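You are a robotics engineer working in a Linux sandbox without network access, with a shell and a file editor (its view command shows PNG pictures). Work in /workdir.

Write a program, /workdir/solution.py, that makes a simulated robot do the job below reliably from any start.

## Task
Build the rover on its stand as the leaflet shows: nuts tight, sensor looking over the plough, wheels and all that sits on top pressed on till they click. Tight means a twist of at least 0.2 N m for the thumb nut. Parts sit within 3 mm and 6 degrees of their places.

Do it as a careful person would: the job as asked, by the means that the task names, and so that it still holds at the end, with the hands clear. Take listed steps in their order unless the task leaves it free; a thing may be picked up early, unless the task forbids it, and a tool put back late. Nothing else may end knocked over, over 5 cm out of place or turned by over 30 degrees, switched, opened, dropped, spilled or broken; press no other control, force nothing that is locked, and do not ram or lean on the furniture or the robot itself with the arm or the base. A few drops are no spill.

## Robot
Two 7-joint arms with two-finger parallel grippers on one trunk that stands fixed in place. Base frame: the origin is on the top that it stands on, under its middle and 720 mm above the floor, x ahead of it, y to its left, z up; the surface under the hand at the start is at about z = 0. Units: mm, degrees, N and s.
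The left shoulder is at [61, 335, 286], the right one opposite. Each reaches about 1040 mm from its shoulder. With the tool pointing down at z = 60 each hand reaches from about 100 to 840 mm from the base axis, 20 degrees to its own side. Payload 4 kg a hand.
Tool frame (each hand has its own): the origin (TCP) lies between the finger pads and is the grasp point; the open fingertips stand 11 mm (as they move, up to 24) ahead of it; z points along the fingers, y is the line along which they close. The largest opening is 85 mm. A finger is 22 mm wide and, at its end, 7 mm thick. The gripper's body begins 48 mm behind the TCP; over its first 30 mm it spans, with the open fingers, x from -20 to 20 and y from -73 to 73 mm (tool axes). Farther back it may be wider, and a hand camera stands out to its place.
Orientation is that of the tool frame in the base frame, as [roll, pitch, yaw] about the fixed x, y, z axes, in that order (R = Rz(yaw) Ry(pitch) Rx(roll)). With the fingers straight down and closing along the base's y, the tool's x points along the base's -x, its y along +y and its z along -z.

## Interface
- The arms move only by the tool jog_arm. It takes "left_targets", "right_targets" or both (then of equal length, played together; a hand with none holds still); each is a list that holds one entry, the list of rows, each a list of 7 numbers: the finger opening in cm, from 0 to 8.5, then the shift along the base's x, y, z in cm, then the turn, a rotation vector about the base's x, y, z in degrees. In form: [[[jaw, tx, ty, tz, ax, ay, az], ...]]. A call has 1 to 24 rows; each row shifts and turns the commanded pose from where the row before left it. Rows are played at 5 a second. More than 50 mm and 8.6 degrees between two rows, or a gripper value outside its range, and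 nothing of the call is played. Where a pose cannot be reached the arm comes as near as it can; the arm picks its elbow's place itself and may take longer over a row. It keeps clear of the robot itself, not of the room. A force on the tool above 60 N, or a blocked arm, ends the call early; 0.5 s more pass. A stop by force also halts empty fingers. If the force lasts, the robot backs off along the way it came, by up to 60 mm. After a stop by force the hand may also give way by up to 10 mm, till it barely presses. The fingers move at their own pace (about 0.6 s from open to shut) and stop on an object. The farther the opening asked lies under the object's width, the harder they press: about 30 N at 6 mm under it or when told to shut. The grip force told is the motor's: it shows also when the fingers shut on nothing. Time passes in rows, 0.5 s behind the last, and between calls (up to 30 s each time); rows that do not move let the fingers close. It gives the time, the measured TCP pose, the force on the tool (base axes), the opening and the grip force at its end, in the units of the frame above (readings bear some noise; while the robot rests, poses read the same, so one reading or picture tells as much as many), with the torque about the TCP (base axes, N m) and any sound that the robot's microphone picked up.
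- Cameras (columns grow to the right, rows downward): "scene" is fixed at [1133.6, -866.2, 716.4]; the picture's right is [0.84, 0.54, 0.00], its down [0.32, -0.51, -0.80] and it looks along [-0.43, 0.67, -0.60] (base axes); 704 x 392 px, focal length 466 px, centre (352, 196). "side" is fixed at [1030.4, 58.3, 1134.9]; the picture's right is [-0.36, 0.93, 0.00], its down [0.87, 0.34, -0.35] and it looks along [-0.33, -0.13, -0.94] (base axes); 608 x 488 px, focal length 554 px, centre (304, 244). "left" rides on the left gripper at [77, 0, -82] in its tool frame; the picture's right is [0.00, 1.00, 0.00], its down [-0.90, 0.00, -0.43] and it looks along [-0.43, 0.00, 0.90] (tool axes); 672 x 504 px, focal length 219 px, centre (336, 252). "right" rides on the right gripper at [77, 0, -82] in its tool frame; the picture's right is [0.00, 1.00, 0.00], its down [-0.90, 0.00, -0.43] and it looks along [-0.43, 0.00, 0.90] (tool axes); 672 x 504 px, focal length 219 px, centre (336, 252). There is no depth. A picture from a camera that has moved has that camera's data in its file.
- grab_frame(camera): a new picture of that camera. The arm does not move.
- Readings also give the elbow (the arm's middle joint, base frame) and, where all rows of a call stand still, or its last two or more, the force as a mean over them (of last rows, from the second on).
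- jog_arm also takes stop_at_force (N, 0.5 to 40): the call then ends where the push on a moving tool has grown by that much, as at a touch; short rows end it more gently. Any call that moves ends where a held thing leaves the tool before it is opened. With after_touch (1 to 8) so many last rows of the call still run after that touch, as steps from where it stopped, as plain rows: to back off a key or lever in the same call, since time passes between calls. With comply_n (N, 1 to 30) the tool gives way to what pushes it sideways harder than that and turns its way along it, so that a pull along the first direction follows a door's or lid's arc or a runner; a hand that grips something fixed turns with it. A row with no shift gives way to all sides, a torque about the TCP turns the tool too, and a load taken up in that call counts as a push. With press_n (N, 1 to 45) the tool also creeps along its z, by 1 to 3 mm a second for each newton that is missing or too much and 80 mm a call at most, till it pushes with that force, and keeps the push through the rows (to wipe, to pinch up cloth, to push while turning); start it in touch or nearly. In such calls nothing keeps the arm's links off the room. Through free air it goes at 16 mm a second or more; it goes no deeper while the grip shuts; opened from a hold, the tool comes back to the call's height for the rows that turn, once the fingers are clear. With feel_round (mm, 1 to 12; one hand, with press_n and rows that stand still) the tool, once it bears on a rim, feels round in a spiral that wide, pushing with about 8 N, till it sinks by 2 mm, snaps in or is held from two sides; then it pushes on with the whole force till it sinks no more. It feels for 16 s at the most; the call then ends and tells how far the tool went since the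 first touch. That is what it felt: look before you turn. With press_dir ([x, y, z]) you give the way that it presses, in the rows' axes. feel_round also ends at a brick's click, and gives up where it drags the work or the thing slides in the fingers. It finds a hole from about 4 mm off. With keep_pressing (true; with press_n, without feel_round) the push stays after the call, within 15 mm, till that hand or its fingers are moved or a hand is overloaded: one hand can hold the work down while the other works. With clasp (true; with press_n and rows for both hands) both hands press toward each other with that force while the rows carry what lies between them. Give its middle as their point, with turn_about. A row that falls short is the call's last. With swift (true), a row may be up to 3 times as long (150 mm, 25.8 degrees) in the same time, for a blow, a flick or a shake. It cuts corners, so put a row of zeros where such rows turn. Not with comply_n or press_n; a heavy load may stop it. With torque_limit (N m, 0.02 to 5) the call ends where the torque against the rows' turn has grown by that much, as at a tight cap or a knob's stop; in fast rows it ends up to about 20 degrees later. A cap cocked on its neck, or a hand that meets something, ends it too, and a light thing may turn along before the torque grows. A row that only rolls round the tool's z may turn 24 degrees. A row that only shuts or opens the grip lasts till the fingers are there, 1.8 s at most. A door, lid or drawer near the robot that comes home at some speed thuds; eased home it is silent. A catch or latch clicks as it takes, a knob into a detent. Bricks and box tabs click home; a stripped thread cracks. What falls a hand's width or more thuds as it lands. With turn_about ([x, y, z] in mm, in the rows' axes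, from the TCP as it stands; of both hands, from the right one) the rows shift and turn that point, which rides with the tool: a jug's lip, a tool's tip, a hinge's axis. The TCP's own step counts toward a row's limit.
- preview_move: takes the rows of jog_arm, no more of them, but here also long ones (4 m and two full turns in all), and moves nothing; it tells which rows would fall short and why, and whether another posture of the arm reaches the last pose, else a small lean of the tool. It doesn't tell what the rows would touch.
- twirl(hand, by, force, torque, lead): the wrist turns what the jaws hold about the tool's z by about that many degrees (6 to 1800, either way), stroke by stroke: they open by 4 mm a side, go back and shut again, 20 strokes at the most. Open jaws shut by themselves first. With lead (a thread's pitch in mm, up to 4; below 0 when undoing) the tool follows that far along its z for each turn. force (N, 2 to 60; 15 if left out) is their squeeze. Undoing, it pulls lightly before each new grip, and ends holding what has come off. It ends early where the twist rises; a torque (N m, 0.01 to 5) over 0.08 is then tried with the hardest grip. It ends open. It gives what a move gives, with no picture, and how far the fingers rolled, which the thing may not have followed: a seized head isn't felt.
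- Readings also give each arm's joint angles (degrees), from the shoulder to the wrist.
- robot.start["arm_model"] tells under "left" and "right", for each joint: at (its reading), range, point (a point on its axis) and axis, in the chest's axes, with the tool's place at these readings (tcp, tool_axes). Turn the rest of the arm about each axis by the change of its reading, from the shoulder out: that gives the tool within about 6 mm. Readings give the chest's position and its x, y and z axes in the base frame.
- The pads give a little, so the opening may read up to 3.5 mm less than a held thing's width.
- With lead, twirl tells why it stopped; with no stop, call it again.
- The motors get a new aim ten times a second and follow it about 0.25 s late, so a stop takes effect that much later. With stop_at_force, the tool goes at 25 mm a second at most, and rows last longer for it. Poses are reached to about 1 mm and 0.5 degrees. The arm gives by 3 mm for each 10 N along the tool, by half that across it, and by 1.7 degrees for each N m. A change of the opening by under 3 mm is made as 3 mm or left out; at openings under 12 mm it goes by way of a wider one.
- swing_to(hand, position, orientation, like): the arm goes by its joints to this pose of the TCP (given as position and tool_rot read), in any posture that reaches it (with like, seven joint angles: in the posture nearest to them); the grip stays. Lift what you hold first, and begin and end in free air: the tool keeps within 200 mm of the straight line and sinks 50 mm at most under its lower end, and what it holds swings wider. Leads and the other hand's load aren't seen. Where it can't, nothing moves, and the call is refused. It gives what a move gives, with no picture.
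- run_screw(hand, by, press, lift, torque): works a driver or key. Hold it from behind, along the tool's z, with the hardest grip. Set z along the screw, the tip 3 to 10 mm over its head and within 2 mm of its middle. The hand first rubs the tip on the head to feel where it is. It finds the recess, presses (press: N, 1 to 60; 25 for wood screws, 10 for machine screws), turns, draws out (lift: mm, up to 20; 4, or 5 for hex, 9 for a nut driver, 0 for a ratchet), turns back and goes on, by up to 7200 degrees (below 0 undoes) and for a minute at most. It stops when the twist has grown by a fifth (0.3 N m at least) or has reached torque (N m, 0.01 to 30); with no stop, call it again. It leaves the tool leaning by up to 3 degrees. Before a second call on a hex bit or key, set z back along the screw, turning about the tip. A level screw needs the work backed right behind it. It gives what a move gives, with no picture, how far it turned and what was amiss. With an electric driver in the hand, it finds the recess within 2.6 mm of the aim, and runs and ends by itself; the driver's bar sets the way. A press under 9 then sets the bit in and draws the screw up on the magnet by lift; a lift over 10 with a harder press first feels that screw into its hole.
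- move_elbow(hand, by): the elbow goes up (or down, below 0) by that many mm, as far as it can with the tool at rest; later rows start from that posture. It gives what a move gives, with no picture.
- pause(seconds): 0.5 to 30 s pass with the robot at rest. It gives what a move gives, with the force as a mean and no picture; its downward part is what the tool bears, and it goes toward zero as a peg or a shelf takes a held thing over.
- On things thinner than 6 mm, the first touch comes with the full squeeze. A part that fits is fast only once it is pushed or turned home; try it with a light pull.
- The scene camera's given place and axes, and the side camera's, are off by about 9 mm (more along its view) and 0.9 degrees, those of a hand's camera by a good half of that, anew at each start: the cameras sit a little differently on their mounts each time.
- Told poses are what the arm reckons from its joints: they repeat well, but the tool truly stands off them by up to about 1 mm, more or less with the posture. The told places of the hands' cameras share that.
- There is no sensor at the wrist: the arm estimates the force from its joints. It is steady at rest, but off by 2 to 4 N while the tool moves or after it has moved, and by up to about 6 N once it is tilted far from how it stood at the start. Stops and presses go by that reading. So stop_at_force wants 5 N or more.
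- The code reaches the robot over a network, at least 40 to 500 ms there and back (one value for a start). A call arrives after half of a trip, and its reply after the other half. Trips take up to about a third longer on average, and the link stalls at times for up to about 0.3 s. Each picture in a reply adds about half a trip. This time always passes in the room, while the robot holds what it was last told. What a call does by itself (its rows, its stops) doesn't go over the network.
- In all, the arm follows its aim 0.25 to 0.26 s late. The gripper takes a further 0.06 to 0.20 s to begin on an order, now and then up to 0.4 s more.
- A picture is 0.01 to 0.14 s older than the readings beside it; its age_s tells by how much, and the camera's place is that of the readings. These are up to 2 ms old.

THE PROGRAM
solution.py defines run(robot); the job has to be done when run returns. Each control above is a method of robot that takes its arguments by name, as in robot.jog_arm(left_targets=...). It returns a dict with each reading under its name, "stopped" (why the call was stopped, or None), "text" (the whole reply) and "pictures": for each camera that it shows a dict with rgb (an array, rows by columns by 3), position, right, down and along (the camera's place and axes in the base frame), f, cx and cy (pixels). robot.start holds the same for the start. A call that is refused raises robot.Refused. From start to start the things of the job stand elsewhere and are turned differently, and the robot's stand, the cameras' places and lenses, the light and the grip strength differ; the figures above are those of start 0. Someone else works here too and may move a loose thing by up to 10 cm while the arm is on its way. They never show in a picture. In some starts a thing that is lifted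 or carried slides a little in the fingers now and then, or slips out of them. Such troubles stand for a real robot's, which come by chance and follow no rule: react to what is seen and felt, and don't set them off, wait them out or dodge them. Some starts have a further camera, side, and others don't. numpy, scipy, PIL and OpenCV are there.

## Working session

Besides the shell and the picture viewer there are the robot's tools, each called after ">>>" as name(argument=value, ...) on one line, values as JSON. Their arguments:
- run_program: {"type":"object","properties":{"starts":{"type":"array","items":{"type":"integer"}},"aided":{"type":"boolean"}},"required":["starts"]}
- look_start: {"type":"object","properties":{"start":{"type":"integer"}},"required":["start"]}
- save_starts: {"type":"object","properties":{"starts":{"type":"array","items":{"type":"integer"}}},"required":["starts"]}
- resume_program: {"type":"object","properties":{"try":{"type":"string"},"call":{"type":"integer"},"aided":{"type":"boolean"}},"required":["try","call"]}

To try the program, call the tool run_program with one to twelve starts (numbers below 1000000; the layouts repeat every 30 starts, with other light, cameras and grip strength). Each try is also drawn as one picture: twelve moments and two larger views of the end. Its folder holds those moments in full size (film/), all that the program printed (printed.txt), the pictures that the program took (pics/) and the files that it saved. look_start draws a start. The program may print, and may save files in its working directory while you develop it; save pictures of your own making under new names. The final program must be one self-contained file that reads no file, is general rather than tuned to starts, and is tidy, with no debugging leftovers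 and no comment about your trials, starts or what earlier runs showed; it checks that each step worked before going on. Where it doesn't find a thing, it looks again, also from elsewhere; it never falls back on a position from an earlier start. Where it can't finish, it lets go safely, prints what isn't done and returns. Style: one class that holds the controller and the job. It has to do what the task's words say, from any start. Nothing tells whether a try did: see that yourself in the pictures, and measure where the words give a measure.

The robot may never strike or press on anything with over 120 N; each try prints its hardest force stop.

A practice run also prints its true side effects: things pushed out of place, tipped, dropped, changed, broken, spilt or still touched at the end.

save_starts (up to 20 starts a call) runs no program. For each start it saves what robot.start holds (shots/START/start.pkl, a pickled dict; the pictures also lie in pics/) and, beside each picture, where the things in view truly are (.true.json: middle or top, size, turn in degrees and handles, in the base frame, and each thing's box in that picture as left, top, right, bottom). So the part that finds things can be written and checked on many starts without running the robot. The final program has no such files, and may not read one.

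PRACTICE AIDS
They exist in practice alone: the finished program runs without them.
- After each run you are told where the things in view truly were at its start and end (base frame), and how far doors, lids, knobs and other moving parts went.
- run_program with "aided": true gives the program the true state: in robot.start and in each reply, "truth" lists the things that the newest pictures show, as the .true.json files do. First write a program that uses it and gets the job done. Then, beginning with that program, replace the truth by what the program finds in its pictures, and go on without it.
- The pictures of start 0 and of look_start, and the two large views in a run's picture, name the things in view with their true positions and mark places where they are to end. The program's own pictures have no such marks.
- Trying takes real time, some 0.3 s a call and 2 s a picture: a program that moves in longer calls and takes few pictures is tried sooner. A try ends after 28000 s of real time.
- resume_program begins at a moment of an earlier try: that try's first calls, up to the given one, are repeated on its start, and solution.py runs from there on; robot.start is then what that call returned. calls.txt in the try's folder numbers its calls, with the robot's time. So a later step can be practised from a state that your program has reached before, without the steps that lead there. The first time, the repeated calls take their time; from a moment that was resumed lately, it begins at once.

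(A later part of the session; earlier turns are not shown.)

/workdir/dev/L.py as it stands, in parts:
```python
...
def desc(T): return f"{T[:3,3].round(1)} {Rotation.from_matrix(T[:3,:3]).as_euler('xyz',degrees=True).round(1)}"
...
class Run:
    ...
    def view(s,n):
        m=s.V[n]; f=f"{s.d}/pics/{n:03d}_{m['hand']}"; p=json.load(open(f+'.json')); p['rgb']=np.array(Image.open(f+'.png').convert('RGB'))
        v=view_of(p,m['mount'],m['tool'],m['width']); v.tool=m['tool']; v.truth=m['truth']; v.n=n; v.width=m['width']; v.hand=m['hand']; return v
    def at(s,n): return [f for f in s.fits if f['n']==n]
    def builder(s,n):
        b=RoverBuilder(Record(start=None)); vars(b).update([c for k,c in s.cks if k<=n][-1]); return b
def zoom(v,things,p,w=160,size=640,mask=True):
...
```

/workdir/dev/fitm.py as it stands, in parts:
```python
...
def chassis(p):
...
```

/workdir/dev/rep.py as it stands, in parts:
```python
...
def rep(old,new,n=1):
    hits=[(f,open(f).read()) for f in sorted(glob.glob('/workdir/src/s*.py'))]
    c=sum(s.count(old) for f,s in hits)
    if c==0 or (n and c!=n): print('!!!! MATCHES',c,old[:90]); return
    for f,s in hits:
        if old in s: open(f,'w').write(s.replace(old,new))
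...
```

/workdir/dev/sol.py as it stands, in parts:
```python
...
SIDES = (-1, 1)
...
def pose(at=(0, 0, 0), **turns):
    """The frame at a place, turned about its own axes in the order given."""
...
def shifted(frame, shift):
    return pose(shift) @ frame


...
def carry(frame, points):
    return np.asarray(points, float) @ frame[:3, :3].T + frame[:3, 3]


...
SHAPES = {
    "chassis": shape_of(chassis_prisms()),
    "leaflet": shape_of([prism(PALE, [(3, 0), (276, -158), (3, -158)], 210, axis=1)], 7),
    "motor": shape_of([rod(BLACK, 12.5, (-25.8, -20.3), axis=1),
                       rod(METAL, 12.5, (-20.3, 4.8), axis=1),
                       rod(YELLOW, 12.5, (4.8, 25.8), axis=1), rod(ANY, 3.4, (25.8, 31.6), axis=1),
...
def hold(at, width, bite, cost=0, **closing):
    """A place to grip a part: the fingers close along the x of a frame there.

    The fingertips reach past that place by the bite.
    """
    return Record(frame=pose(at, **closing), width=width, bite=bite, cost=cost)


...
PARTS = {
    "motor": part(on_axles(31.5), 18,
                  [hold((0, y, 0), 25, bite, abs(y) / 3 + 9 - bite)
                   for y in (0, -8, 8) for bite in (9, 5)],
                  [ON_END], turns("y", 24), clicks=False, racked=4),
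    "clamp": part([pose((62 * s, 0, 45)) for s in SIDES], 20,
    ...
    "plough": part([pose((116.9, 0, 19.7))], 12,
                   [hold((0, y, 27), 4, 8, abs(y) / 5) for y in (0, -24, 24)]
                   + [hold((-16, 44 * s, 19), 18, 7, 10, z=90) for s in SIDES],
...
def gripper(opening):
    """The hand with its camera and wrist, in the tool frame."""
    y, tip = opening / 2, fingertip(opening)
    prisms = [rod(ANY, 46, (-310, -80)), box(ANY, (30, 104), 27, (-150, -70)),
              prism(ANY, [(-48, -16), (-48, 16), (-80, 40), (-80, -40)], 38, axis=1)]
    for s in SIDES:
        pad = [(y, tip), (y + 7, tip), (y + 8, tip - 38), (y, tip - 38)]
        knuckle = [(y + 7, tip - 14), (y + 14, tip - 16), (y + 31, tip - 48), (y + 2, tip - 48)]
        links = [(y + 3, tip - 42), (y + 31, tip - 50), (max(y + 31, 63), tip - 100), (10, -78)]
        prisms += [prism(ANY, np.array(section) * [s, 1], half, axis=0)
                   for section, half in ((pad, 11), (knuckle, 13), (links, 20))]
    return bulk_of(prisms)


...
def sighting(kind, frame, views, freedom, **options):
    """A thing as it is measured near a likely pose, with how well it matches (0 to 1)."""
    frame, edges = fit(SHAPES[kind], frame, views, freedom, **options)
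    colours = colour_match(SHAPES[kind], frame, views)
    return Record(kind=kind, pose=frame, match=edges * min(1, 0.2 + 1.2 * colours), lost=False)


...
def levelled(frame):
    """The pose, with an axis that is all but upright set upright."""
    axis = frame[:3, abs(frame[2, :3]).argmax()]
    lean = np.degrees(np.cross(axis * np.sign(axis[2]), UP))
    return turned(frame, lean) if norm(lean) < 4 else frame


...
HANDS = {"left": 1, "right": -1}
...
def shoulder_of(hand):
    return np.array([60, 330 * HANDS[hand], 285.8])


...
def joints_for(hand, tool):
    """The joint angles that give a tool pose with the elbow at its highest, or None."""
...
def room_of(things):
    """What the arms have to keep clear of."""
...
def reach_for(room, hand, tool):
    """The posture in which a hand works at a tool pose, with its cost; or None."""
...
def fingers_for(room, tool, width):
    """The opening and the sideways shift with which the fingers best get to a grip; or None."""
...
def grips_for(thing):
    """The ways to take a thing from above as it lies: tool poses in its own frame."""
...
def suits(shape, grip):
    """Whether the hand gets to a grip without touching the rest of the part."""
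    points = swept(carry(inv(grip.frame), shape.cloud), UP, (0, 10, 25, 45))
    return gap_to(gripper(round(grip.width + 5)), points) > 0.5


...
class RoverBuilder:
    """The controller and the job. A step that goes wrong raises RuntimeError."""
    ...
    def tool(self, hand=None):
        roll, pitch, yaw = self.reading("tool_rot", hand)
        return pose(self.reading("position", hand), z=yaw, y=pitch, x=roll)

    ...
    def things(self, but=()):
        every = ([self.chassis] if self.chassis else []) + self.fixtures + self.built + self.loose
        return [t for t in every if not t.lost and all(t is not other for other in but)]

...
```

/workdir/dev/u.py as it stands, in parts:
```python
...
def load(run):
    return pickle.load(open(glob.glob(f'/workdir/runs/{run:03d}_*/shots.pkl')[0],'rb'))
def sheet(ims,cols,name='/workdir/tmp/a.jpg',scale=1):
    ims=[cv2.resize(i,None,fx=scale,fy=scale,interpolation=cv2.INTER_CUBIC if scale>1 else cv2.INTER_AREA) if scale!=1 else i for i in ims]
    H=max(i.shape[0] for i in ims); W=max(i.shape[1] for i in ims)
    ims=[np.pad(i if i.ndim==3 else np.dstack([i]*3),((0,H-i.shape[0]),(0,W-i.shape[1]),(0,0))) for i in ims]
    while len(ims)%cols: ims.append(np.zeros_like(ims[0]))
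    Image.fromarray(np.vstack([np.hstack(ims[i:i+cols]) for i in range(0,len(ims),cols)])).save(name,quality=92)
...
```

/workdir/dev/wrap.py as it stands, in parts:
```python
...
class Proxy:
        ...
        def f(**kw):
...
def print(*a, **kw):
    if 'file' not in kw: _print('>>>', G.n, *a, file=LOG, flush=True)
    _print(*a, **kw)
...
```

```bash
cd /workdir; cat dev/wrap.py; cat dev/L.py; cat dev/rep.py; cat dev/t11.py; cat dev/t10.py; ls runs
```

```text
# ======================= development logging (not part of the program)
import pickle, os, sys, time, copy, traceback, resource
np.set_printoptions(precision=1, suppress=True, linewidth=220)
G = Record(n=0, views=[], fits=[], cks=[], b=None, truth=None, t0=time.time())
def dl(A, B):
    D = inv(A) @ B
    return '[' + ' '.join(f'{x:.1f}' for x in D[:3, 3]) + '|' + ' '.join(f'{x:.1f}' for x in turn_of(D)) + ']'
def dw(A, B):
    return '[' + ' '.join(f'{x:.1f}' for x in (B - A)[:3, 3]) + '|' + ' '.join(f'{x:.1f}' for x in turn_of(B @ inv(A))) + ']'
LOG = open('log.txt', 'w')
def log(*a):
    print(*a, file=LOG, flush=True)
class Proxy:
    def __init__(s, r): s.r = r; s.start = r.start; s.Refused = r.Refused; s.hard = ''
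    def __getattr__(s, k):
        def f(**kw):
            try: r = getattr(s.r, k)(**kw)
            except s.Refused as e:
                log('   REFUSED', k, kw, e); raise
            G.n += 1
            if k == 'grab_frame':
                G.truth = r.get('truth'); return r
            h = G.b.hand
            hard = [l for l in r['text'].split('\n') if l.startswith('hardest')]
            if hard and hard[0] != s.hard: s.hard = hard[0]; log('   !!ARM', G.n, k, hard[0])
            if r['stopped'] or r.get('heard') or 'press_n' in kw or k == 'twirl':
                ld = G.b.load; T = pose(r[h + '_position']); T[:3, :3] = Rotation.from_euler('xyz', r[h + '_tool_rot'], degrees=True).as_matrix()
                log(f'   #{G.n} t{r["time_s"]} {k}', {a: v for a, v in kw.items() if a in ('press_n', 'feel_round', 'stop_at_force', 'by')}, 'off', dw(G.goal, T @ ld.frame) if ld and hasattr(G, 'goal') else r[h + '_position'], 'F', r[h + '_force'], 'w', r[h + '_width'], str(r['stopped'])[:48], 'HEARD ' + str(r['heard']) if r.get('heard') else '', r.get('fingers rolled', ''))
            return r
        return f
_look = RoverBuilder.look
def look(self):
    v = _look(self); v.n = G.n
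    G.views.append(dict(n=G.n, hand=self.hand, tool=self.tool(), width=float(self.reading('width')), mount=self.mounts[self.hand], truth=G.truth))
    return v
RoverBuilder.look = look
_fit = fit
def fit(shape, frame, views, freedom, *a, **kw):
    r = _fit(shape, frame, views, freedom, *a, **kw)
    if sys._getframe(1).f_code.co_name in ('measure_seat', 'measure_rover'):
        log(f'     rover #{views[0].n} {r[1]:.2f}', dw(frame, r[0])); G.fits.append(dict(n=views[0].n, kind='chassis', prior=frame, pose=r[0], match=r[1], by='rover', built=copy.deepcopy(G.b.built)))
    return r
_sighting = sighting
def sighting(kind, frame, views, freedom, **kw):
    r = _sighting(kind, frame, views, freedom, **kw); by = sys._getframe(1).f_code.co_name
    if len(views) == 1 and by not in ('search', 'review') and hasattr(views[0], 'n'):
        tr = [np.array(t['centre']) - middle_of(r) for t in G.truth or [] if t['name'].endswith(kind)]
        A = kw.get('axes', np.eye(4))
        m = pose(SHAPES[kind].middle)
        log(f'     {by} #{views[0].n} {kind} {r.match:.2f}', dw(inv(A) @ frame @ m, inv(A) @ r.pose @ m), f'truth{min(tr, key=norm)}' if tr else '')
        G.fits.append(dict(n=views[0].n, kind=kind, prior=frame, pose=r.pose, match=r.match, by=by, screens=copy.deepcopy(views[0].screens)))
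    return r
_next = RoverBuilder.next_move
def next_move(self, kind):
    G.cks.append((G.n, copy.deepcopy({k: v for k, v in vars(self).items() if k not in ('robot', 'state', 'rover')})))
    dump()
    p = _next(self, kind); G.goal = p.goal
    log(f'@{G.n} t{self.state["time_s"]} {kind}: {p.thing.kind} from {p.thing.pose[:3, 3]} to {p.goal[:3, 3]} {p.hand} cost {p.cost:.0f} lean {lean_of(p.thing.pose @ p.grip.frame):.0f}/{lean_of(p.goal @ p.grip.frame):.0f} w{p.grip.width} open {p.take.opening}/{p.put.opening} {"SEAT" if p.seat is not None else "TABLE"}')
    return p
RoverBuilder.next_move = next_move
def dump():
    pickle.dump(dict(views=G.views, fits=G.fits, cks=G.cks), open('log.pkl', 'wb'))
_print = print
def print(*a, **kw):
    if 'file' not in kw: _print('>>>', G.n, *a, file=LOG, flush=True)
    _print(*a, **kw)
def run(robot):
    b = G.b = RoverBuilder(Proxy(robot))
    if robot.start['time_s'] > 0:
        folder, n = open('/workdir/tmp/resume.txt').read().split(); G.n = int(n)
        vars(b).update([c for k, c in pickle.load(open(f'/workdir/runs/{folder}/log.pkl', 'rb'))['cks'] if k == G.n][0])
        b.rover = shape_of(SHAPES['chassis'].prisms + [altered(p, corners=carry(inv(b.chassis.pose) @ t.pose, p.corners)) for t in b.built for p in SHAPES[t.kind].prisms], 8)
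        b.take_stock = lambda: None
    try:
        (globals().get('experiment') or RoverBuilder.build)(b)
    except Exception:
        print(traceback.format_exc())
    dump()
    print('built', len(b.built), 't', b.state['time_s'], 'real', round(time.time() - G.t0), 'cpu', round(time.process_time()), 'MB', resource.getrusage(0).ru_maxrss // 1000)
import pickle,sys,glob,time,os
os.environ['OMP_NUM_THREADS']='1';os.environ['OPENBLAS_NUM_THREADS']='1'
sys.path.insert(0,'/workdir/dev')
from u import sheet,gam
open('/workdir/dev/sol.py','w').write(''.join(open(f).read() for f in sorted(glob.glob('/workdir/src/s*.py'))))
from sol import *
import sol
np.set_printoptions(precision=2,suppress=True,linewidth=200)
NAMES={'drive motor':'motor','motor clamp':'clamp','rover battery':'battery','thumb nut':'nut','rover wheel':'wheel','deck':'deck','controller':'controller','plough':'plough'}
def tool_of(p):
    h=p['cam']; T=pose(p['state'][h+'_position']); T[:3,:3]=Rotation.from_euler('xyz',p['state'][h+'_tool_rot'],degrees=True).as_matrix(); return T
def mk(p,mount=np.eye(4)):
    v=view_of(p,mount,tool_of(p),p['state'][p['cam']+'_width']) if p['cam'] in('left','right') else view_of(p)
    v.cam=p['cam']; v.tag=p['tag']; return v
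def shots(i,run=13): return pickle.load(open(f'/workdir/runs/{run:03d}_start{i}/shots.pkl','rb'))
def starts(i):
    s=pickle.load(open(f'/workdir/shots/{i}/start.pkl','rb')); return [dict(p,cam=c,tag='start',state=s) for c,p in s['pictures'].items()]
def truth(S):
    return list({(t['name'],tuple(t['centre'])):t for s in S for t in s['truth'] or []}.values())
def draw(v,things,scale=2,crop=None):
    im=cv2.resize(gam(np.clip(v.image,0,255).astype('u1'),.8),None,fx=scale,fy=scale,interpolation=cv2.INTER_CUBIC)
    for k,T in things:
        for q in project(v,carry(T,outline_of(SHAPES[k],T,v)[0])): cv2.circle(im,tuple(((q+.5)*scale).astype(int).tolist()),0 if scale<3 else 1,(0,255,0),-1)
    if crop:
        c=((project(v,carry(things[0][1],SHAPES[things[0][0]].middle))+.5)*scale); im=cv2.getRectSubPix(im,(crop,crop),tuple(np.clip(c,0,[im.shape[1]-1,im.shape[0]-1]).round().tolist()))
    return im
def desc(T): return f"{T[:3,3].round(1)} {Rotation.from_matrix(T[:3,:3]).as_euler('xyz',degrees=True).round(1)}"
import json
from PIL import Image
class Run:
    def __init__(s,name):
        s.d=glob.glob(f'/workdir/runs/{name}')[0]; vars(s).update(pickle.load(open(s.d+'/log.pkl','rb'))); s.V={v['n']:v for v in s.views}
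    def view(s,n):
        m=s.V[n]; f=f"{s.d}/pics/{n:03d}_{m['hand']}"; p=json.load(open(f+'.json')); p['rgb']=np.array(Image.open(f+'.png').convert('RGB'))
        v=view_of(p,m['mount'],m['tool'],m['width']); v.tool=m['tool']; v.truth=m['truth']; v.n=n; v.width=m['width']; v.hand=m['hand']; return v
    def at(s,n): return [f for f in s.fits if f['n']==n]
    def builder(s,n):
        b=RoverBuilder(Record(start=None)); vars(b).update([c for k,c in s.cks if k<=n][-1]); return b
def zoom(v,things,p,w=160,size=640,mask=True):
    c=project(v,np.array(p,float)); sc=size/w; M=np.array([[sc,0,size/2-sc*c[0]],[0,sc,size/2-sc*c[1]]])
    im=cv2.warpAffine(gam(np.clip(v.image,0,255).astype('u1'),.7),M,(size,size),flags=cv2.INTER_CUBIC)
    if mask:
        m=cv2.warpAffine(v.open*255,M,(size,size))>127; im[m^np.roll(m,1,0)|m^np.roll(m,1,1)]=(0,128,255)
    for (k,T),col in zip(things,[(0,255,0),(255,0,0),(255,0,255)]*9):
        for q in project(v,carry(T,outline_of(SHAPES[k] if isinstance(k,str) else k,T,v)[0])): cv2.circle(im,tuple((M@[*q,1]).round().astype(int).tolist()),1,col,-1)
    return im
import glob
def rep(old,new,n=1):
    hits=[(f,open(f).read()) for f in sorted(glob.glob('/workdir/src/s*.py'))]
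    c=sum(s.count(old) for f,s in hits)
    if c==0 or (n and c!=n): print('!!!! MATCHES',c,old[:90]); return
    for f,s in hits:
        if old in s: open(f,'w').write(s.replace(old,new))
def block(first,nxt,new):
    for f in sorted(glob.glob('/workdir/src/s*.py')):
        s=open(f).read()
        if first in s:
            a=s.index(first); b=s.index(nxt,a+1) if nxt else len(s); open(f,'w').write(s[:a]+new+s[b:]); return
    print('!!!! NO BLOCK',first)
from L import *
from multiprocessing import Pool
B=pickle.load(open('B13.pkl','rb'))
def one(i):
    b=RoverBuilder(Record(start=None)); vars(b).update(B[i]); o=f'{i}:'; t0=time.time()
    for t in b.loose: t.pose=levelled(t.pose)
    for kind in PARTS:
        o+=' | '+kind[:3]
        for n in range(8):
            if not b.free_seats(kind): break
            try: p=b.next_move(kind)
            except RuntimeError as e:
                t=[t for t in b.loose if t.kind==kind][0]; o+=f' NONE{t.pose[:2,3].round()}'; s=b.free_seats(kind)[0]; p=Record(thing=t,seat=s,goal=b.chassis.pose@s)
            else: o+=f" {'' if p.seat is not None else 'RELAY-'+p.thing.kind+str(p.goal[:2,3].round())}{p.hand[0]}{p.cost:.0f}"+(f"/{lean_of(p.goal@p.grip.frame):.0f}" if p.grip and lean_of(p.goal@p.grip.frame)>2 else '')+('PUSH' if not p.grip else '')
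            if p.seat is None: p.thing.pose=p.goal
            else: b.loose=[t for t in b.loose if t is not p.thing]; b.built.append(altered(p.thing,pose=p.goal,seat=p.seat))
    print(o,f'{time.time()-t0:.0f}s',flush=True)
if __name__=='__main__':
    Pool(2).map(one,[int(a) for a in sys.argv[1:]] or list(B),1)
# take_stock on the recorded surveys
from L import *
from multiprocessing import Pool
import resource
def one(i):
    S=shots(i); t0=time.time(); st=pickle.load(open(f'/workdir/shots/{i}/start.pkl','rb'))
    b=RoverBuilder(Record(start=st)); b.use=lambda h:None; mid=[]
    b.survey=lambda m,r:(mid.append(round(m)),{h:[mk(s) for s in S if s['cam']==h][1:] for h in HANDS})[1]
    b.take_stock(); TR=truth(S); C=b.chassis.pose
    o=f"{i} {mid} "+' '.join(f"{f.kind} {desc(inv(C)@f.pose)} {f.match:.2f}" for f in b.fixtures[:1])+f' {len(b.fixtures)}\n   '
    for f in b.loose:
        d=min([norm(middle_of(f)-t['centre']) for t in TR if NAMES[t['name']]==f.kind],default=0)
        o+=f" {f.kind[:3]}{f.match*100:.0f}"+(f"!!{d:.0f}" if d>3.5 else '')+(f"T{angle_between(f.pose[:3,2],UP):.0f}" if f.pose[2,2]<.9999 else '')
    print(o.replace(' 0.',' .'),len(b.loose),f"{time.time()-t0:.0f}s",resource.getrusage(0).ru_maxrss//1000,flush=True)
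    return {k:v for k,v in vars(b).items() if k in('mounts','chassis','fixtures','loose')}
if __name__=='__main__':
    I=[int(a) for a in sys.argv[1:]] or range(12); O=Pool(2).map(one,I,1); pickle.dump(dict(zip(I,O)),open('B13.pkl','wb'))
002_start1
004_start0
005_start0
006_start27
007_start27
008_start27
009_start27
010_start27
011_start27
012_start27
013_start0
013_start1
013_start10
013_start11
013_start2
013_start3
013_start4
013_start5
013_start6
013_start7
013_start8
013_start9
014_start7
014_start8
```

```bash
cd /workdir; ls runs/014_start7 runs/014_start7/pics | head -40; python - <<'E'
import re
s=open('dev/L.py').read()
s=s.replace("""m=s.V[n]; f=f"{s.d}/pics/{n:03d}_{m['hand']}"; p""","""m=s.V[n]; F=sorted([f[:-4] for f in glob.glob(s.d+'/pics/*.png') if not os.path.basename(f).startswith('000')],key=lambda f:int(os.path.basename(f).split('_')[0])); f=F[len(F)-len(s.views)+list(s.V).index(n)]; assert f.endswith(m['hand']); p""")
open('dev/L.py','w').write(s)
E
grep -n "plough" -A12 runs/014_start7/log.txt | sed -n 1,40p
```

```text
runs/014_start7:
calls.txt
film
film.png
log.pkl
log.txt
pics
printed.txt
solution.py

runs/014_start7/pics:
000_left.json
000_left.png
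000_right.json
000_right.png
000_scene.json
000_scene.png
000_side.json
000_side.png
004_left.json
004_left.png
007_left.json
007_left.png
009_left.json
009_left.png
012_left.json
012_left.png
014_left.json
014_left.png
017_left.json
017_left.png
021_right.json
021_right.png
023_right.json
023_right.png
026_right.json
026_right.png
028_right.json
028_right.png
031_right.json
182:@451 t1247.0 wheel: plough from [518.7 -51.8   0.6] to [765.3 304.7   0. ] left cost 7 lean 12/13 w4 open 20/20 TABLE
183:     pick #455 plough 0.72 [0.9 0.9 0.1|0.3 -0.3 0.2] truth[-0.6 -0.7 -0.9]
184:     measure_load #467 plough 0.16 [0.6 -0.7 0.0|0.2 0.7 -0.2] truth[ 0.3 -0.6 -7.3]
185:     measure_load #467 plough 0.35 [2.4 -0.5 6.7|0.1 7.8 -0.3] truth[ 0.6 -0.5 -0.4]
186-@471 t1284.4 wheel: wheel from [656.3  16.9  32.4] to [528.5 -76.2  42.7] left cost 6 lean 1/1 w57.6 open 73.6/73.6 SEAT
187-     pick #474 wheel 0.60 [0.3 0.4 -0.0|-0.2 0.0 -0.4] truth[ 0.3 -1.8  0.6]
188-     measure_load #486 wheel 0.57 [-0.6 -0.5 -0.1|0.0 0.1 -0.1] truth[-0.5 -1.5  0.8]
189-     measure_load #486 wheel 0.57 [-0.6 -0.5 -0.1|0.0 0.0 -0.1] truth[-0.5 -1.5  0.8]
190-     rover #486 0.52 [1.2 1.1 -0.6|0.1 -0.0 -0.9]
191-     measure_load #489 wheel 0.57 [-0.0 0.0 -0.6|0.0 0.3 -0.0] truth[-1.3 -1.7  1. ]
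192-     measure_load #489 wheel 0.57 [0.2 0.0 -0.8|0.0 0.2 -0.1] truth[-1.3 -1.5  0.7]
193-     rover #489 0.49 [1.6 1.0 -0.4|0.1 -0.1 -0.8]
194-   #493 t1319.3 jog_arm {'stop_at_force': 6} off [1.7 3.1 -0.6|0.4 -0.3 -0.6] F [-0.2, 0.5, 1.0] w 57.6 stopped in row 11 (left hand): the force on the   
195-   #494 t1323.6 jog_arm {'press_n': 25, 'feel_round': 3} off [1.3 0.5 -0.6|0.8 0.2 0.1] F [-0.8, 1.4, 0.1] w 57.6 stopped in row 6 (left hand): it sank and bears  HEARD snap 
196-     measure_load #495 wheel 0.52 [0.2 0.0 0.1|0.0 0.3 0.1] truth[-0.9 -1.6  0.9]
197-     measure_load #495 wheel 0.53 [1.3 0.0 -0.5|0.1 1.4 0.2] truth[-0.9 -0.5  0.4]
--
242:@582 t1490.7 plough: plough from [765.3 304.7   0. ] to [412.5  10.    0. ] left cost 17 lean 12/12 w4 open 20/20 TABLE
243:     pick #585 plough 0.62 [0.6 1.4 0.1|0.1 0.2 -0.1] truth[ 0.4 -1.4  0.7]
244:     measure_load #597 plough 0.70 [0.5 -0.5 -0.2|0.1 0.6 -0.4] truth[-1.3  0.6 -0.7]
245:     measure_load #597 plough 0.69 [0.6 -0.5 -0.4|0.1 0.8 -0.4] truth[-1.3  0.7 -0.9]
246-   #599 t1532.0 jog_arm {'stop_at_force': 5} off [1.1 -0.8 0.6|-0.0 0.3 -0.1] F [-2.7, -0.8, 0.6] w 4.0 stopped in row 7 (left hand): the force on the t  
247:@601 t1535.2 plough: plough from [412.5  10.    0. ] to [ 707.6 -149.8   19.7] right cost 14 lean 0/0 w4 open 20/12 SEAT
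248:     pick #606 plough 0.75 [-1.7 -0.5 0.0|-0.2 0.1 -0.3] truth[0.7 0.5 0.8]
249:     measure_load #618 plough 0.66 [1.8 0.8 0.4|-0.1 0.3 0.0] truth[ 0.7  0.  -0.3]
250:     measure_load #618 plough 0.76 [2.1 0.9 0.8|-0.2 0.3 -0.1] truth[0.9 0.3 0.1]
251-     rover #618 0.56 [0.6 -0.6 -0.1|-0.1 -0.0 0.3]
252:     measure_load #621 plough 0.75 [-0.8 0.1 -0.7|-0.2 -0.2 0.0] truth[ 0.3 -0.3  0.1]
253:     measure_load #621 plough 0.76 [-0.7 0.1 -1.0|-0.3 -0.2 0.0] truth[ 0.3 -0.2 -0.3]
254-     rover #621 0.46 [0.7 -0.3 0.4|-0.1 -0.1 0.2]
255-   #625 t1580.2 jog_arm {'stop_at_force': 6} off [0.9 0.5 7.3|-0.5 0.0 0.3] F [0.7, -1.5, 3.3] w 4.0 stopped in row 9 (right hand): the force on the   
256-   #626 t1588.4 jog_arm {'press_n': 25, 'feel_round': 3} off [-0.3 -1.0 7.8|0.0 -1.2 0.0] F [-0.2, -3.0, 2.7] w 4.0 stopped in row 6 (right hand): it sank and bears  
257:     measure_load #627 plough 0.73 [0.2 0.3 -0.1|-0.0 -0.0 -0.0] truth[ 0.9 -0.   0.4]
258:     measure_load #627 plough 0.74 [0.2 0.2 -0.2|-0.2 -0.2 0.0] truth[ 0.8 -0.   0.2]
259-     rover #627 0.45 [-0.2 -1.3 0.6|0.0 -0.1 -0.2]
260:     measure_load #629 plough 0.75 [-0.1 -0.4 0.1|-0.1 0.0 -0.0] truth[ 1.  -0.3  0.5]
261:     measure_load #629 plough 0.75 [-0.1 -0.4 0.1|-0.1 -0.0 0.0] truth[ 1.  -0.3  0.5]
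262-     rover #629 0.49 [-0.3 -1.1 0.0|-0.0 -0.1 -0.0]
263:     measure_load #632 plough 0.75 [0.0 -0.0 -0.1|-0.1 -0.2 -0.0] truth[ 1.2 -0.2  0.1]
264:     measure_load #632 plough 0.75 [0.1 -0.0 -0.2|-0.1 -0.2 -0.0] truth[ 1.2 -0.1  0. ]
```

```bash
cd /workdir/dev; cat > v1.py <<'E'
from L import *
R=Run('014_start7')
ims=[]
for n in (627,467):
    v=R.view(n); F=R.at(n)
    ims.append(zoom(v,[(f['kind'],f['pose']) for f in F[1:]],v.tool[:3,3],260,640))
sheet(ims,2)
E
python v1.py; cat u.py | head -30; ls /workdir/runs/014_start7/film
```

```text
import pickle,numpy as np,cv2,glob,json
from PIL import Image
def load(run):
    return pickle.load(open(glob.glob(f'/workdir/runs/{run:03d}_*/shots.pkl')[0],'rb'))
def sheet(ims,cols,name='/workdir/tmp/a.jpg',scale=1):
    ims=[cv2.resize(i,None,fx=scale,fy=scale,interpolation=cv2.INTER_CUBIC if scale>1 else cv2.INTER_AREA) if scale!=1 else i for i in ims]
    H=max(i.shape[0] for i in ims); W=max(i.shape[1] for i in ims)
    ims=[np.pad(i if i.ndim==3 else np.dstack([i]*3),((0,H-i.shape[0]),(0,W-i.shape[1]),(0,0))) for i in ims]
    while len(ims)%cols: ims.append(np.zeros_like(ims[0]))
    Image.fromarray(np.vstack([np.hstack(ims[i:i+cols]) for i in range(0,len(ims),cols)])).save(name,quality=92)
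def plane(p,o,a,b,na,nb,res):
    A,Bv=np.meshgrid(np.arange(na)*res,np.arange(nb)*res,indexing='ij')
    P=np.array(o)+A[...,None]*np.array(a)+Bv[...,None]*np.array(b)-p['position']
    d=P@p['along']
    u=(P@p['right'])/d*p['f']+p['cx']-.5; v=(P@p['down'])/d*p['f']+p['cy']-.5
    return cv2.remap(p['rgb'],u.astype('f4'),v.astype('f4'),cv2.INTER_CUBIC)
def proj(p,P):
    P=np.asarray(P,float)-p['position']; d=P@p['along']
    return np.stack([(P@p['right'])/d*p['f']+p['cx']-.5,(P@p['down'])/d*p['f']+p['cy']-.5],-1)
def vcam(p,c,span,n=400):
    "virtual camera at the same place looking at c, upright"
    a=np.array(c,float)-p['position']; D=np.linalg.norm(a); a/=D
    r=-np.cross(p['down'],a); r/=np.linalg.norm(r); d=np.cross(a,r); f=n*D/span
    U,V=np.meshgrid(np.arange(n)+.5-n/2,np.arange(n)+.5-n/2)
    uv=proj(p,p['position']+a*f+U[...,None]*r+V[...,None]*d).astype('f4')
    return dict(position=p['position'],along=a,right=r,down=d,f=f,cx=n/2,cy=n/2,rgb=cv2.remap(p['rgb'],uv[...,0],uv[...,1],cv2.INTER_CUBIC))
def gam(i,g=.7): return (255*(i/255)**g).astype('u1')
def ray(p,uv):
    uv=np.asarray(uv,float); r=p['along']+((uv[...,:1]+.5-p['cx'])*p['right']+(uv[...,1:]+.5-p['cy'])*p['down'])/p['f']
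    return r/np.linalg.norm(r,axis=-1,keepdims=True)
00_0s.png
01_42s.png
02_94s.png
03_137s.png
04_217s.png
05_315s.png
06_401s.png
07_642s.png
08_980s.png
09_1279s.png
10_1427s.png
11_1671s.png
```

View /workdir/tmp/a.jpg

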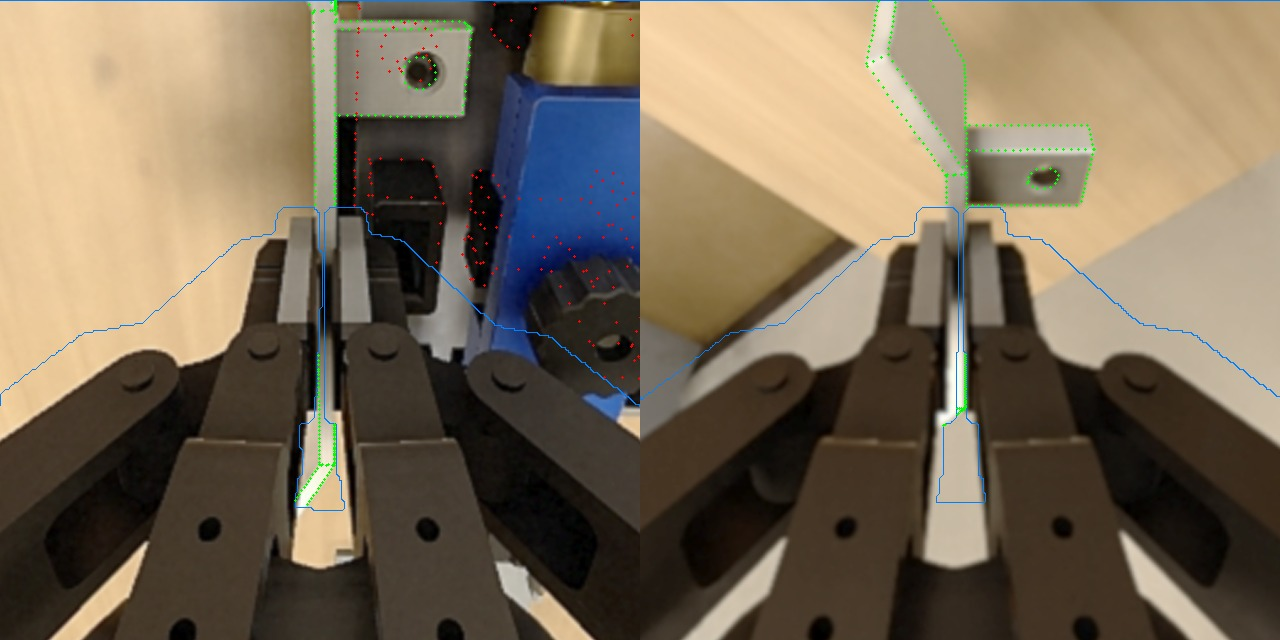

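```bash
cd /workdir/dev; ls ../shots/3 ../shots/3/pics; python - <<'E'
import json,glob,numpy as np
print(open(glob.glob('/workdir/shots/3/pics/*scene*.true.json')[0]).read()[:500])
E
```

```text
../shots/3:
pics
start.pkl

../shots/3/pics:
000_left.json
000_left.png
000_left.true.json
000_right.json
000_right.png
000_right.true.json
000_scene.json
000_scene.png
000_scene.true.json
000_side.json
000_side.png
000_side.true.json
{"time_s": 0.0, "things": [{"name": "drive motor", "centre": [814.0, -440.0, 16.0], "size": [25.0, 25.0, 72.0], "yaw": -104.0, "tilt": 90, "foot_top_z": [4.0, 29.0], "box": [331, 298, 360, 320]}, {"name": "drive motor", "centre": [756.0, -425.0, 16.0], "size": [25.0, 25.0, 72.0], "yaw": -104.0, "tilt": 90, "foot_top_z": [4.0, 29.0], "box": [318, 279, 346, 299]}, {"name": "motor clamp", "centre": [618.0, -507.0, 9.0], "size": [88.0, 34.0, 18.0], "yaw": 98.0, "tilt": 0, "foot_top_z": [0.0, 18.0], 
```

```bash
cd /workdir/dev; python - <<'E'
import json,glob,numpy as np
from rep import *
rep("""        knuckle = [(y + 7, tip - 14)""","""        back = [(y + 7, tip - 4), (y + 14, tip - 4), (y + 18, tip - 30), (y + 7, tip - 30)]
        knuckle = [(y + 7, tip - 14)""")
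rep("((pad, 11), (knuckle, 13), (links, 20))","((pad, 11), (back, 7.5), (knuckle, 13), (links, 20))")
rep("""[hold((0, y, 27), 4, 8, abs(y) / 5) for y in (0, -24, 24)]""","""[hold((0, 0, 27), 4, 8), hold((0, 0, 31), 4, 3.4, 1)]
                   + [hold((0, 27 * s, 29), 4, 5, 12) for s in SIDES]""")
for i in range(30):
    T={}
    for f in glob.glob(f'/workdir/shots/{i}/pics/*.true.json'):
        for t in json.load(open(f))['things']: T[t['name'],tuple(t['centre'])]=t
    o=f'{i} ({len(T)}):'
    for t in T.values():
        c=np.array(t['centre'][:2]); d=min([c-[60,330],c-[60,-330]],key=np.linalg.norm); r=np.linalg.norm(d)
        a=(t['yaw']-np.degrees(np.arctan2(d[1],d[0]))+90)%180-90
        if r>715 or r<300: o+=f" {t['name'].split()[-1][:4]} {r:.0f}/{abs(a):.0f}"
    print(o)
E
```

```text
0 (16): moto 722/78 whee 735/89 whee 761/59 cont 834/2
1 (16): moto 762/77 batt 758/75 cont 798/60
2 (16): moto 724/84 batt 789/13 nut 766/45 whee 743/65 cont 740/22
3 (16): moto 762/84 clam 778/45 cont 768/87
4 (16): moto 783/86 moto 723/86 cont 752/14
5 (16): clam 725/40 batt 738/50 whee 810/88 whee 733/61 whee 716/88
6 (16): moto 720/88 moto 813/63 moto 760/61
7 (16): clam 753/16 nut 773/90
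8 (16): nut 738/70 whee 731/45
9 (16): moto 758/83 moto 732/67 clam 750/84 whee 723/71 cont 805/66
10 (16): clam 856/72 batt 758/77 cont 772/75
11 (16): moto 727/74 clam 806/61 batt 786/37 nut 860/61 deck 730/54
12 (16): clam 737/51 moto 772/54 moto 723/52 batt 729/13 nut 718/44 whee 762/67 cont 798/33
13 (16): moto 755/64 clam 725/55 batt 764/71 whee 743/65 cont 750/62
14 (16): deck 736/82 cont 793/41
15 (16): moto 809/75 moto 751/74 clam 715/42 batt 718/9 whee 742/66 cont 824/76
16 (16): clam 770/34 batt 723/41
17 (16): moto 724/80 whee 783/74
18 (16): moto 746/83 clam 732/83
19 (16): clam 725/49 clam 742/6 cont 788/76
20 (16): batt 765/76 nut 778/15 nut 783/4
21 (16): moto 739/81 batt 718/1 whee 761/55 cont 725/63
22 (16): moto 735/50 moto 721/87 clam 781/85 whee 731/86 whee 719/59
23 (16): moto 746/67 whee 791/48 whee 724/43 cont 805/78
24 (16): clam 789/21 cont 785/48
25 (16): clam 788/49 clam 766/42 batt 735/73 nut 791/29 cont 730/62
26 (16): moto 776/49 moto 732/46 clam 813/75 whee 753/63 cont 860/68
27 (16): moto 754/87 clam 794/83 whee 753/74 cont 738/6
28 (16): moto 728/86 batt 722/3 nut 810/76 whee 716/82 whee 776/47 cont 804/76
29 (16): moto 719/65 clam 835/15 batt 723/76 whee 787/85 cont 755/2
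```

```bash
cd /workdir/dev; cat >> L.py <<'E'
COL=[(30,30,30),(200,200,200),(40,80,220),(220,30,30),(30,160,60),(220,190,20),(130,130,150),(160,120,120)]
def topmap(b,extra=(),sc=0.55):
    y0=b.chassis.pose[1,3]+620; im=np.full((int(780*sc),int(1240*sc),3),(235,215,180),'u1')
    px=lambda P:np.c_[(y0-P[:,1])*sc,(960-P[:,0])*sc].round().astype('i4')
    L=[(carry(t.pose,p.corners),p.colour) for t in b.things() for p in SHAPES[t.kind].prisms if p.solid]
    for C,c in sorted(L,key=lambda a:a[0][:,2].max()): cv2.fillConvexPoly(im,cv2.convexHull(px(C)),COL[c])
    for h in HANDS: cv2.circle(im,tuple(px(shoulder_of(h)[None])[0].tolist()),int(723*sc),(0,0,0),1)
    for sh,T in extra:
        for p in sh.prisms: cv2.polylines(im,[cv2.convexHull(px(carry(T,p.corners)))],True,(255,0,255),1)
    return im
def stock(i):
    b=RoverBuilder(Record(start=None)); vars(b).update(pickle.load(open('/workdir/dev/B13.pkl','rb'))[i])
    for t in b.loose: t.pose=levelled(t.pose)
    return b
E
cat > v1.py <<'E'
from L import *
sheet([topmap(stock(i)) for i in (8,9,10,11)],2)
for i,k in((8,'deck'),(11,'clamp')):
    b=stock(i); print(desc(b.chassis.pose),[desc(t.pose) for t in b.loose if t.kind==k])
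E
python v1.py
```

```text
[ 591.7 -150.7   -0. ] [-0. -0.  0.] ['[ 758.4 -301.6    0.9] [   0.     0.  -175.4]']
[ 641.1 -149.4   -0. ] [-0. -0.  0.] ['[ 719.1 -230.1    0.9] [ 0.   0.  91.3]', '[ 836.1 -109.8    0. ] [ 0.   0.  45.7]']
```

View /workdir/tmp/a.jpg

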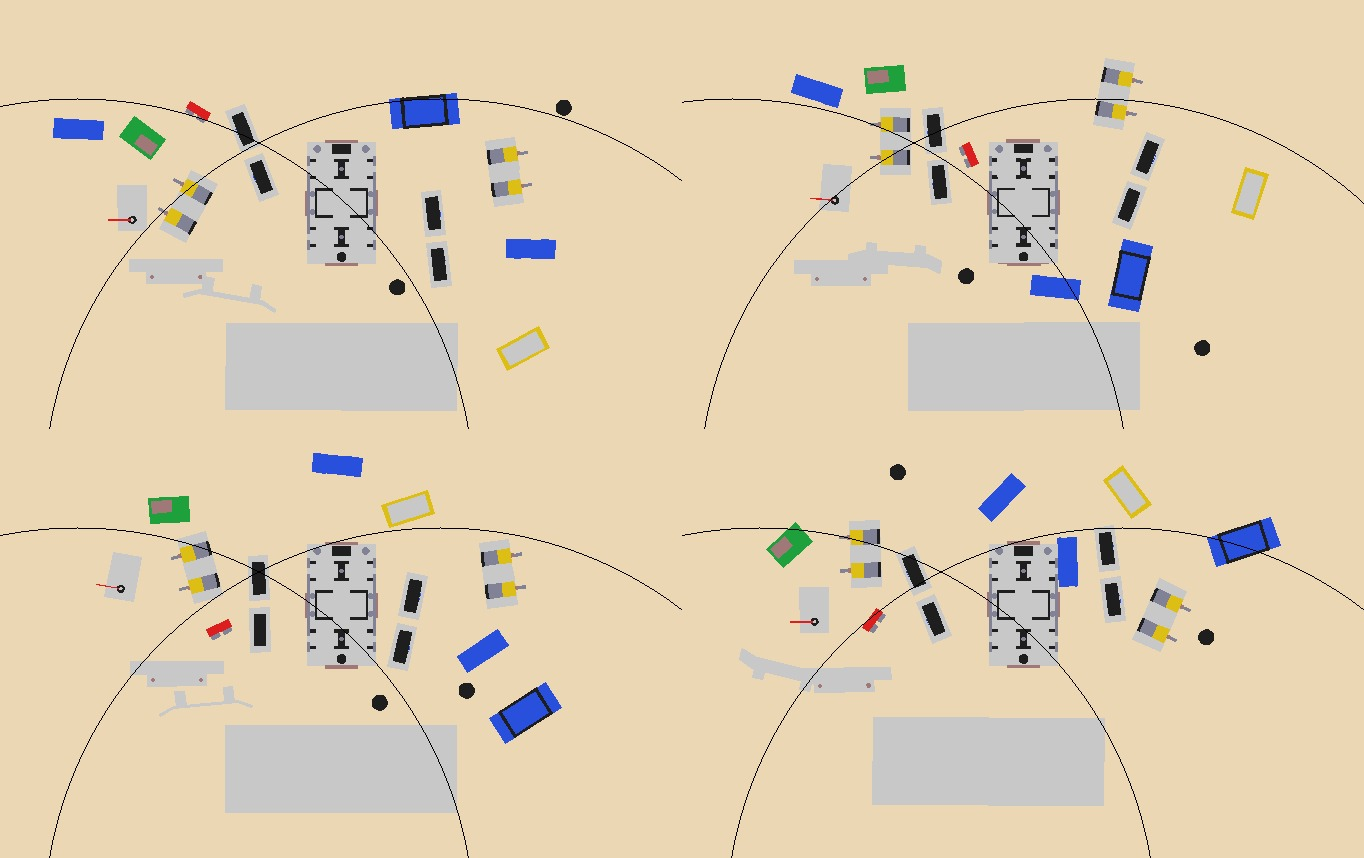

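```bash
cd /workdir/dev; cat > v1.py <<'E'
from L import *
R=Run('014_start8')
n=[k for k,c in R.cks if sum(t.kind=='battery' for t in c['built'])][0]
b=R.builder(n); t=[t for t in b.loose if t.kind=='deck'][0]; room=room_of(b.things([t]))
for g in sorted(grips_for(t),key=lambda g:g.cost)[:6]:
    T=t.pose@g.frame; print(desc(T),suits(SHAPES['deck'],g),joints_for('right',T),reach_for(room,'right',T),fingers_for(room,T,g.width))
ims=[]
for name in('014_start8','014_start7'):
  R=Run(name)
  for kind in PARTS:
    o=[]
    for n in sorted({f['n'] for f in R.fits if f['by']=='measure_load' and f['kind']==kind})[::2]:
        v=R.view(n); f=R.at(n)[0]; v.screens=f['screens']
        tr=min([np.array(t['centre'])-carry(f['pose'],SHAPES[kind].middle) for t in v.truth if t['name'].endswith(kind)],key=norm)
        P=shifted(f['pose'],tr); s=sighting(kind,P,[v],(5,1,5,.7,3,.7),axes=v.tool,reaches=(4,2.5,2,1.5,1.5))
        d=v.tool[:3,:3].T@(s.pose-P)[:3,3]; o.append((d@[-.64,0,.77],d@[.77,0,.64],s.match))
        if kind in('motor','nut') and len(o)==1: ims.append(zoom(v,[(kind,P)],P[:3,3],130,480))
    if o: print(name,kind,np.mean(o,0),np.std(o,0))
sheet(ims,4)
E
python v1.py
```

```text
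[ 758.5 -301.4   23.9] [-180.     0.   -85.4] True [  2.35  70.98  -0.    35.57  -0.    73.44 -87.74] None namespace(opening=71, shift=0, cost=np.float64(0.0))
[ 758.5 -301.4   23.9] [180.    0.   94.6] True [ 2.35 70.98 -0.   35.57 -0.   73.44 92.26] None namespace(opening=71, shift=0, cost=np.float64(0.0))
[ 758.5 -301.4   23.9] [180.    0.   94.6] True [ 2.35 70.98 -0.   35.57 -0.   73.44 92.26] None namespace(opening=71, shift=0, cost=np.float64(0.0))
[ 758.5 -301.4   23.9] [-180.     0.   -85.4] True [  2.35  70.98  -0.    35.57  -0.    73.44 -87.74] None namespace(opening=71, shift=0, cost=np.float64(0.0))
[ 758.6 -302.1   25.7] [-180.    12.   -85.4] True [ -2.95  72.61  -0.    32.72 -12.23  76.57 -79.39] None namespace(opening=71, shift=0, cost=np.float64(0.0))
[ 758.5 -300.6   25.7] [-180.   -12.   -85.4] True [  7.68  71.42  -0.    35.5   12.47  74.1  -96.6 ] None namespace(opening=71, shift=0, cost=np.float64(0.0))
014_start8 motor [1.37 0.07 0.59] [0.77 0.36 0.04]
014_start8 clamp [-0.14  0.33  0.59] [0.18 0.45 0.12]
014_start8 nut [ 1.73 -0.22  0.43] [0.69 0.36 0.08]
014_start8 wheel [ 0.49 -0.92  0.51] [0.42 0.69 0.07]
014_start8 battery [ 0.19 -0.18  0.59] [1.18 0.01 0.02]
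014_start8 controller [1.05 0.18 0.69] [0.15 0.34 0.02]
014_start7 motor [ 1.45 -0.25  0.58] [1.34 0.48 0.05]
014_start7 clamp [ 0.48 -0.03  0.68] [0.77 0.23 0.04]
014_start7 nut [1.02 0.19 0.39] [0.45 0.11 0.04]
014_start7 wheel [ 0.35 -0.72  0.53] [0.6  0.26 0.1 ]
014_start7 battery [ 0.77 -0.    0.67] [0.45 0.04 0.07]
014_start7 deck [0.1  0.57 0.5 ] [0.41 0.31 0.03]
014_start7 controller [0.64 0.69 0.66] [1.55 0.15 0.03]
014_start7 plough [0.1  0.56 0.67] [0.34 1.16 0.2 ]
```

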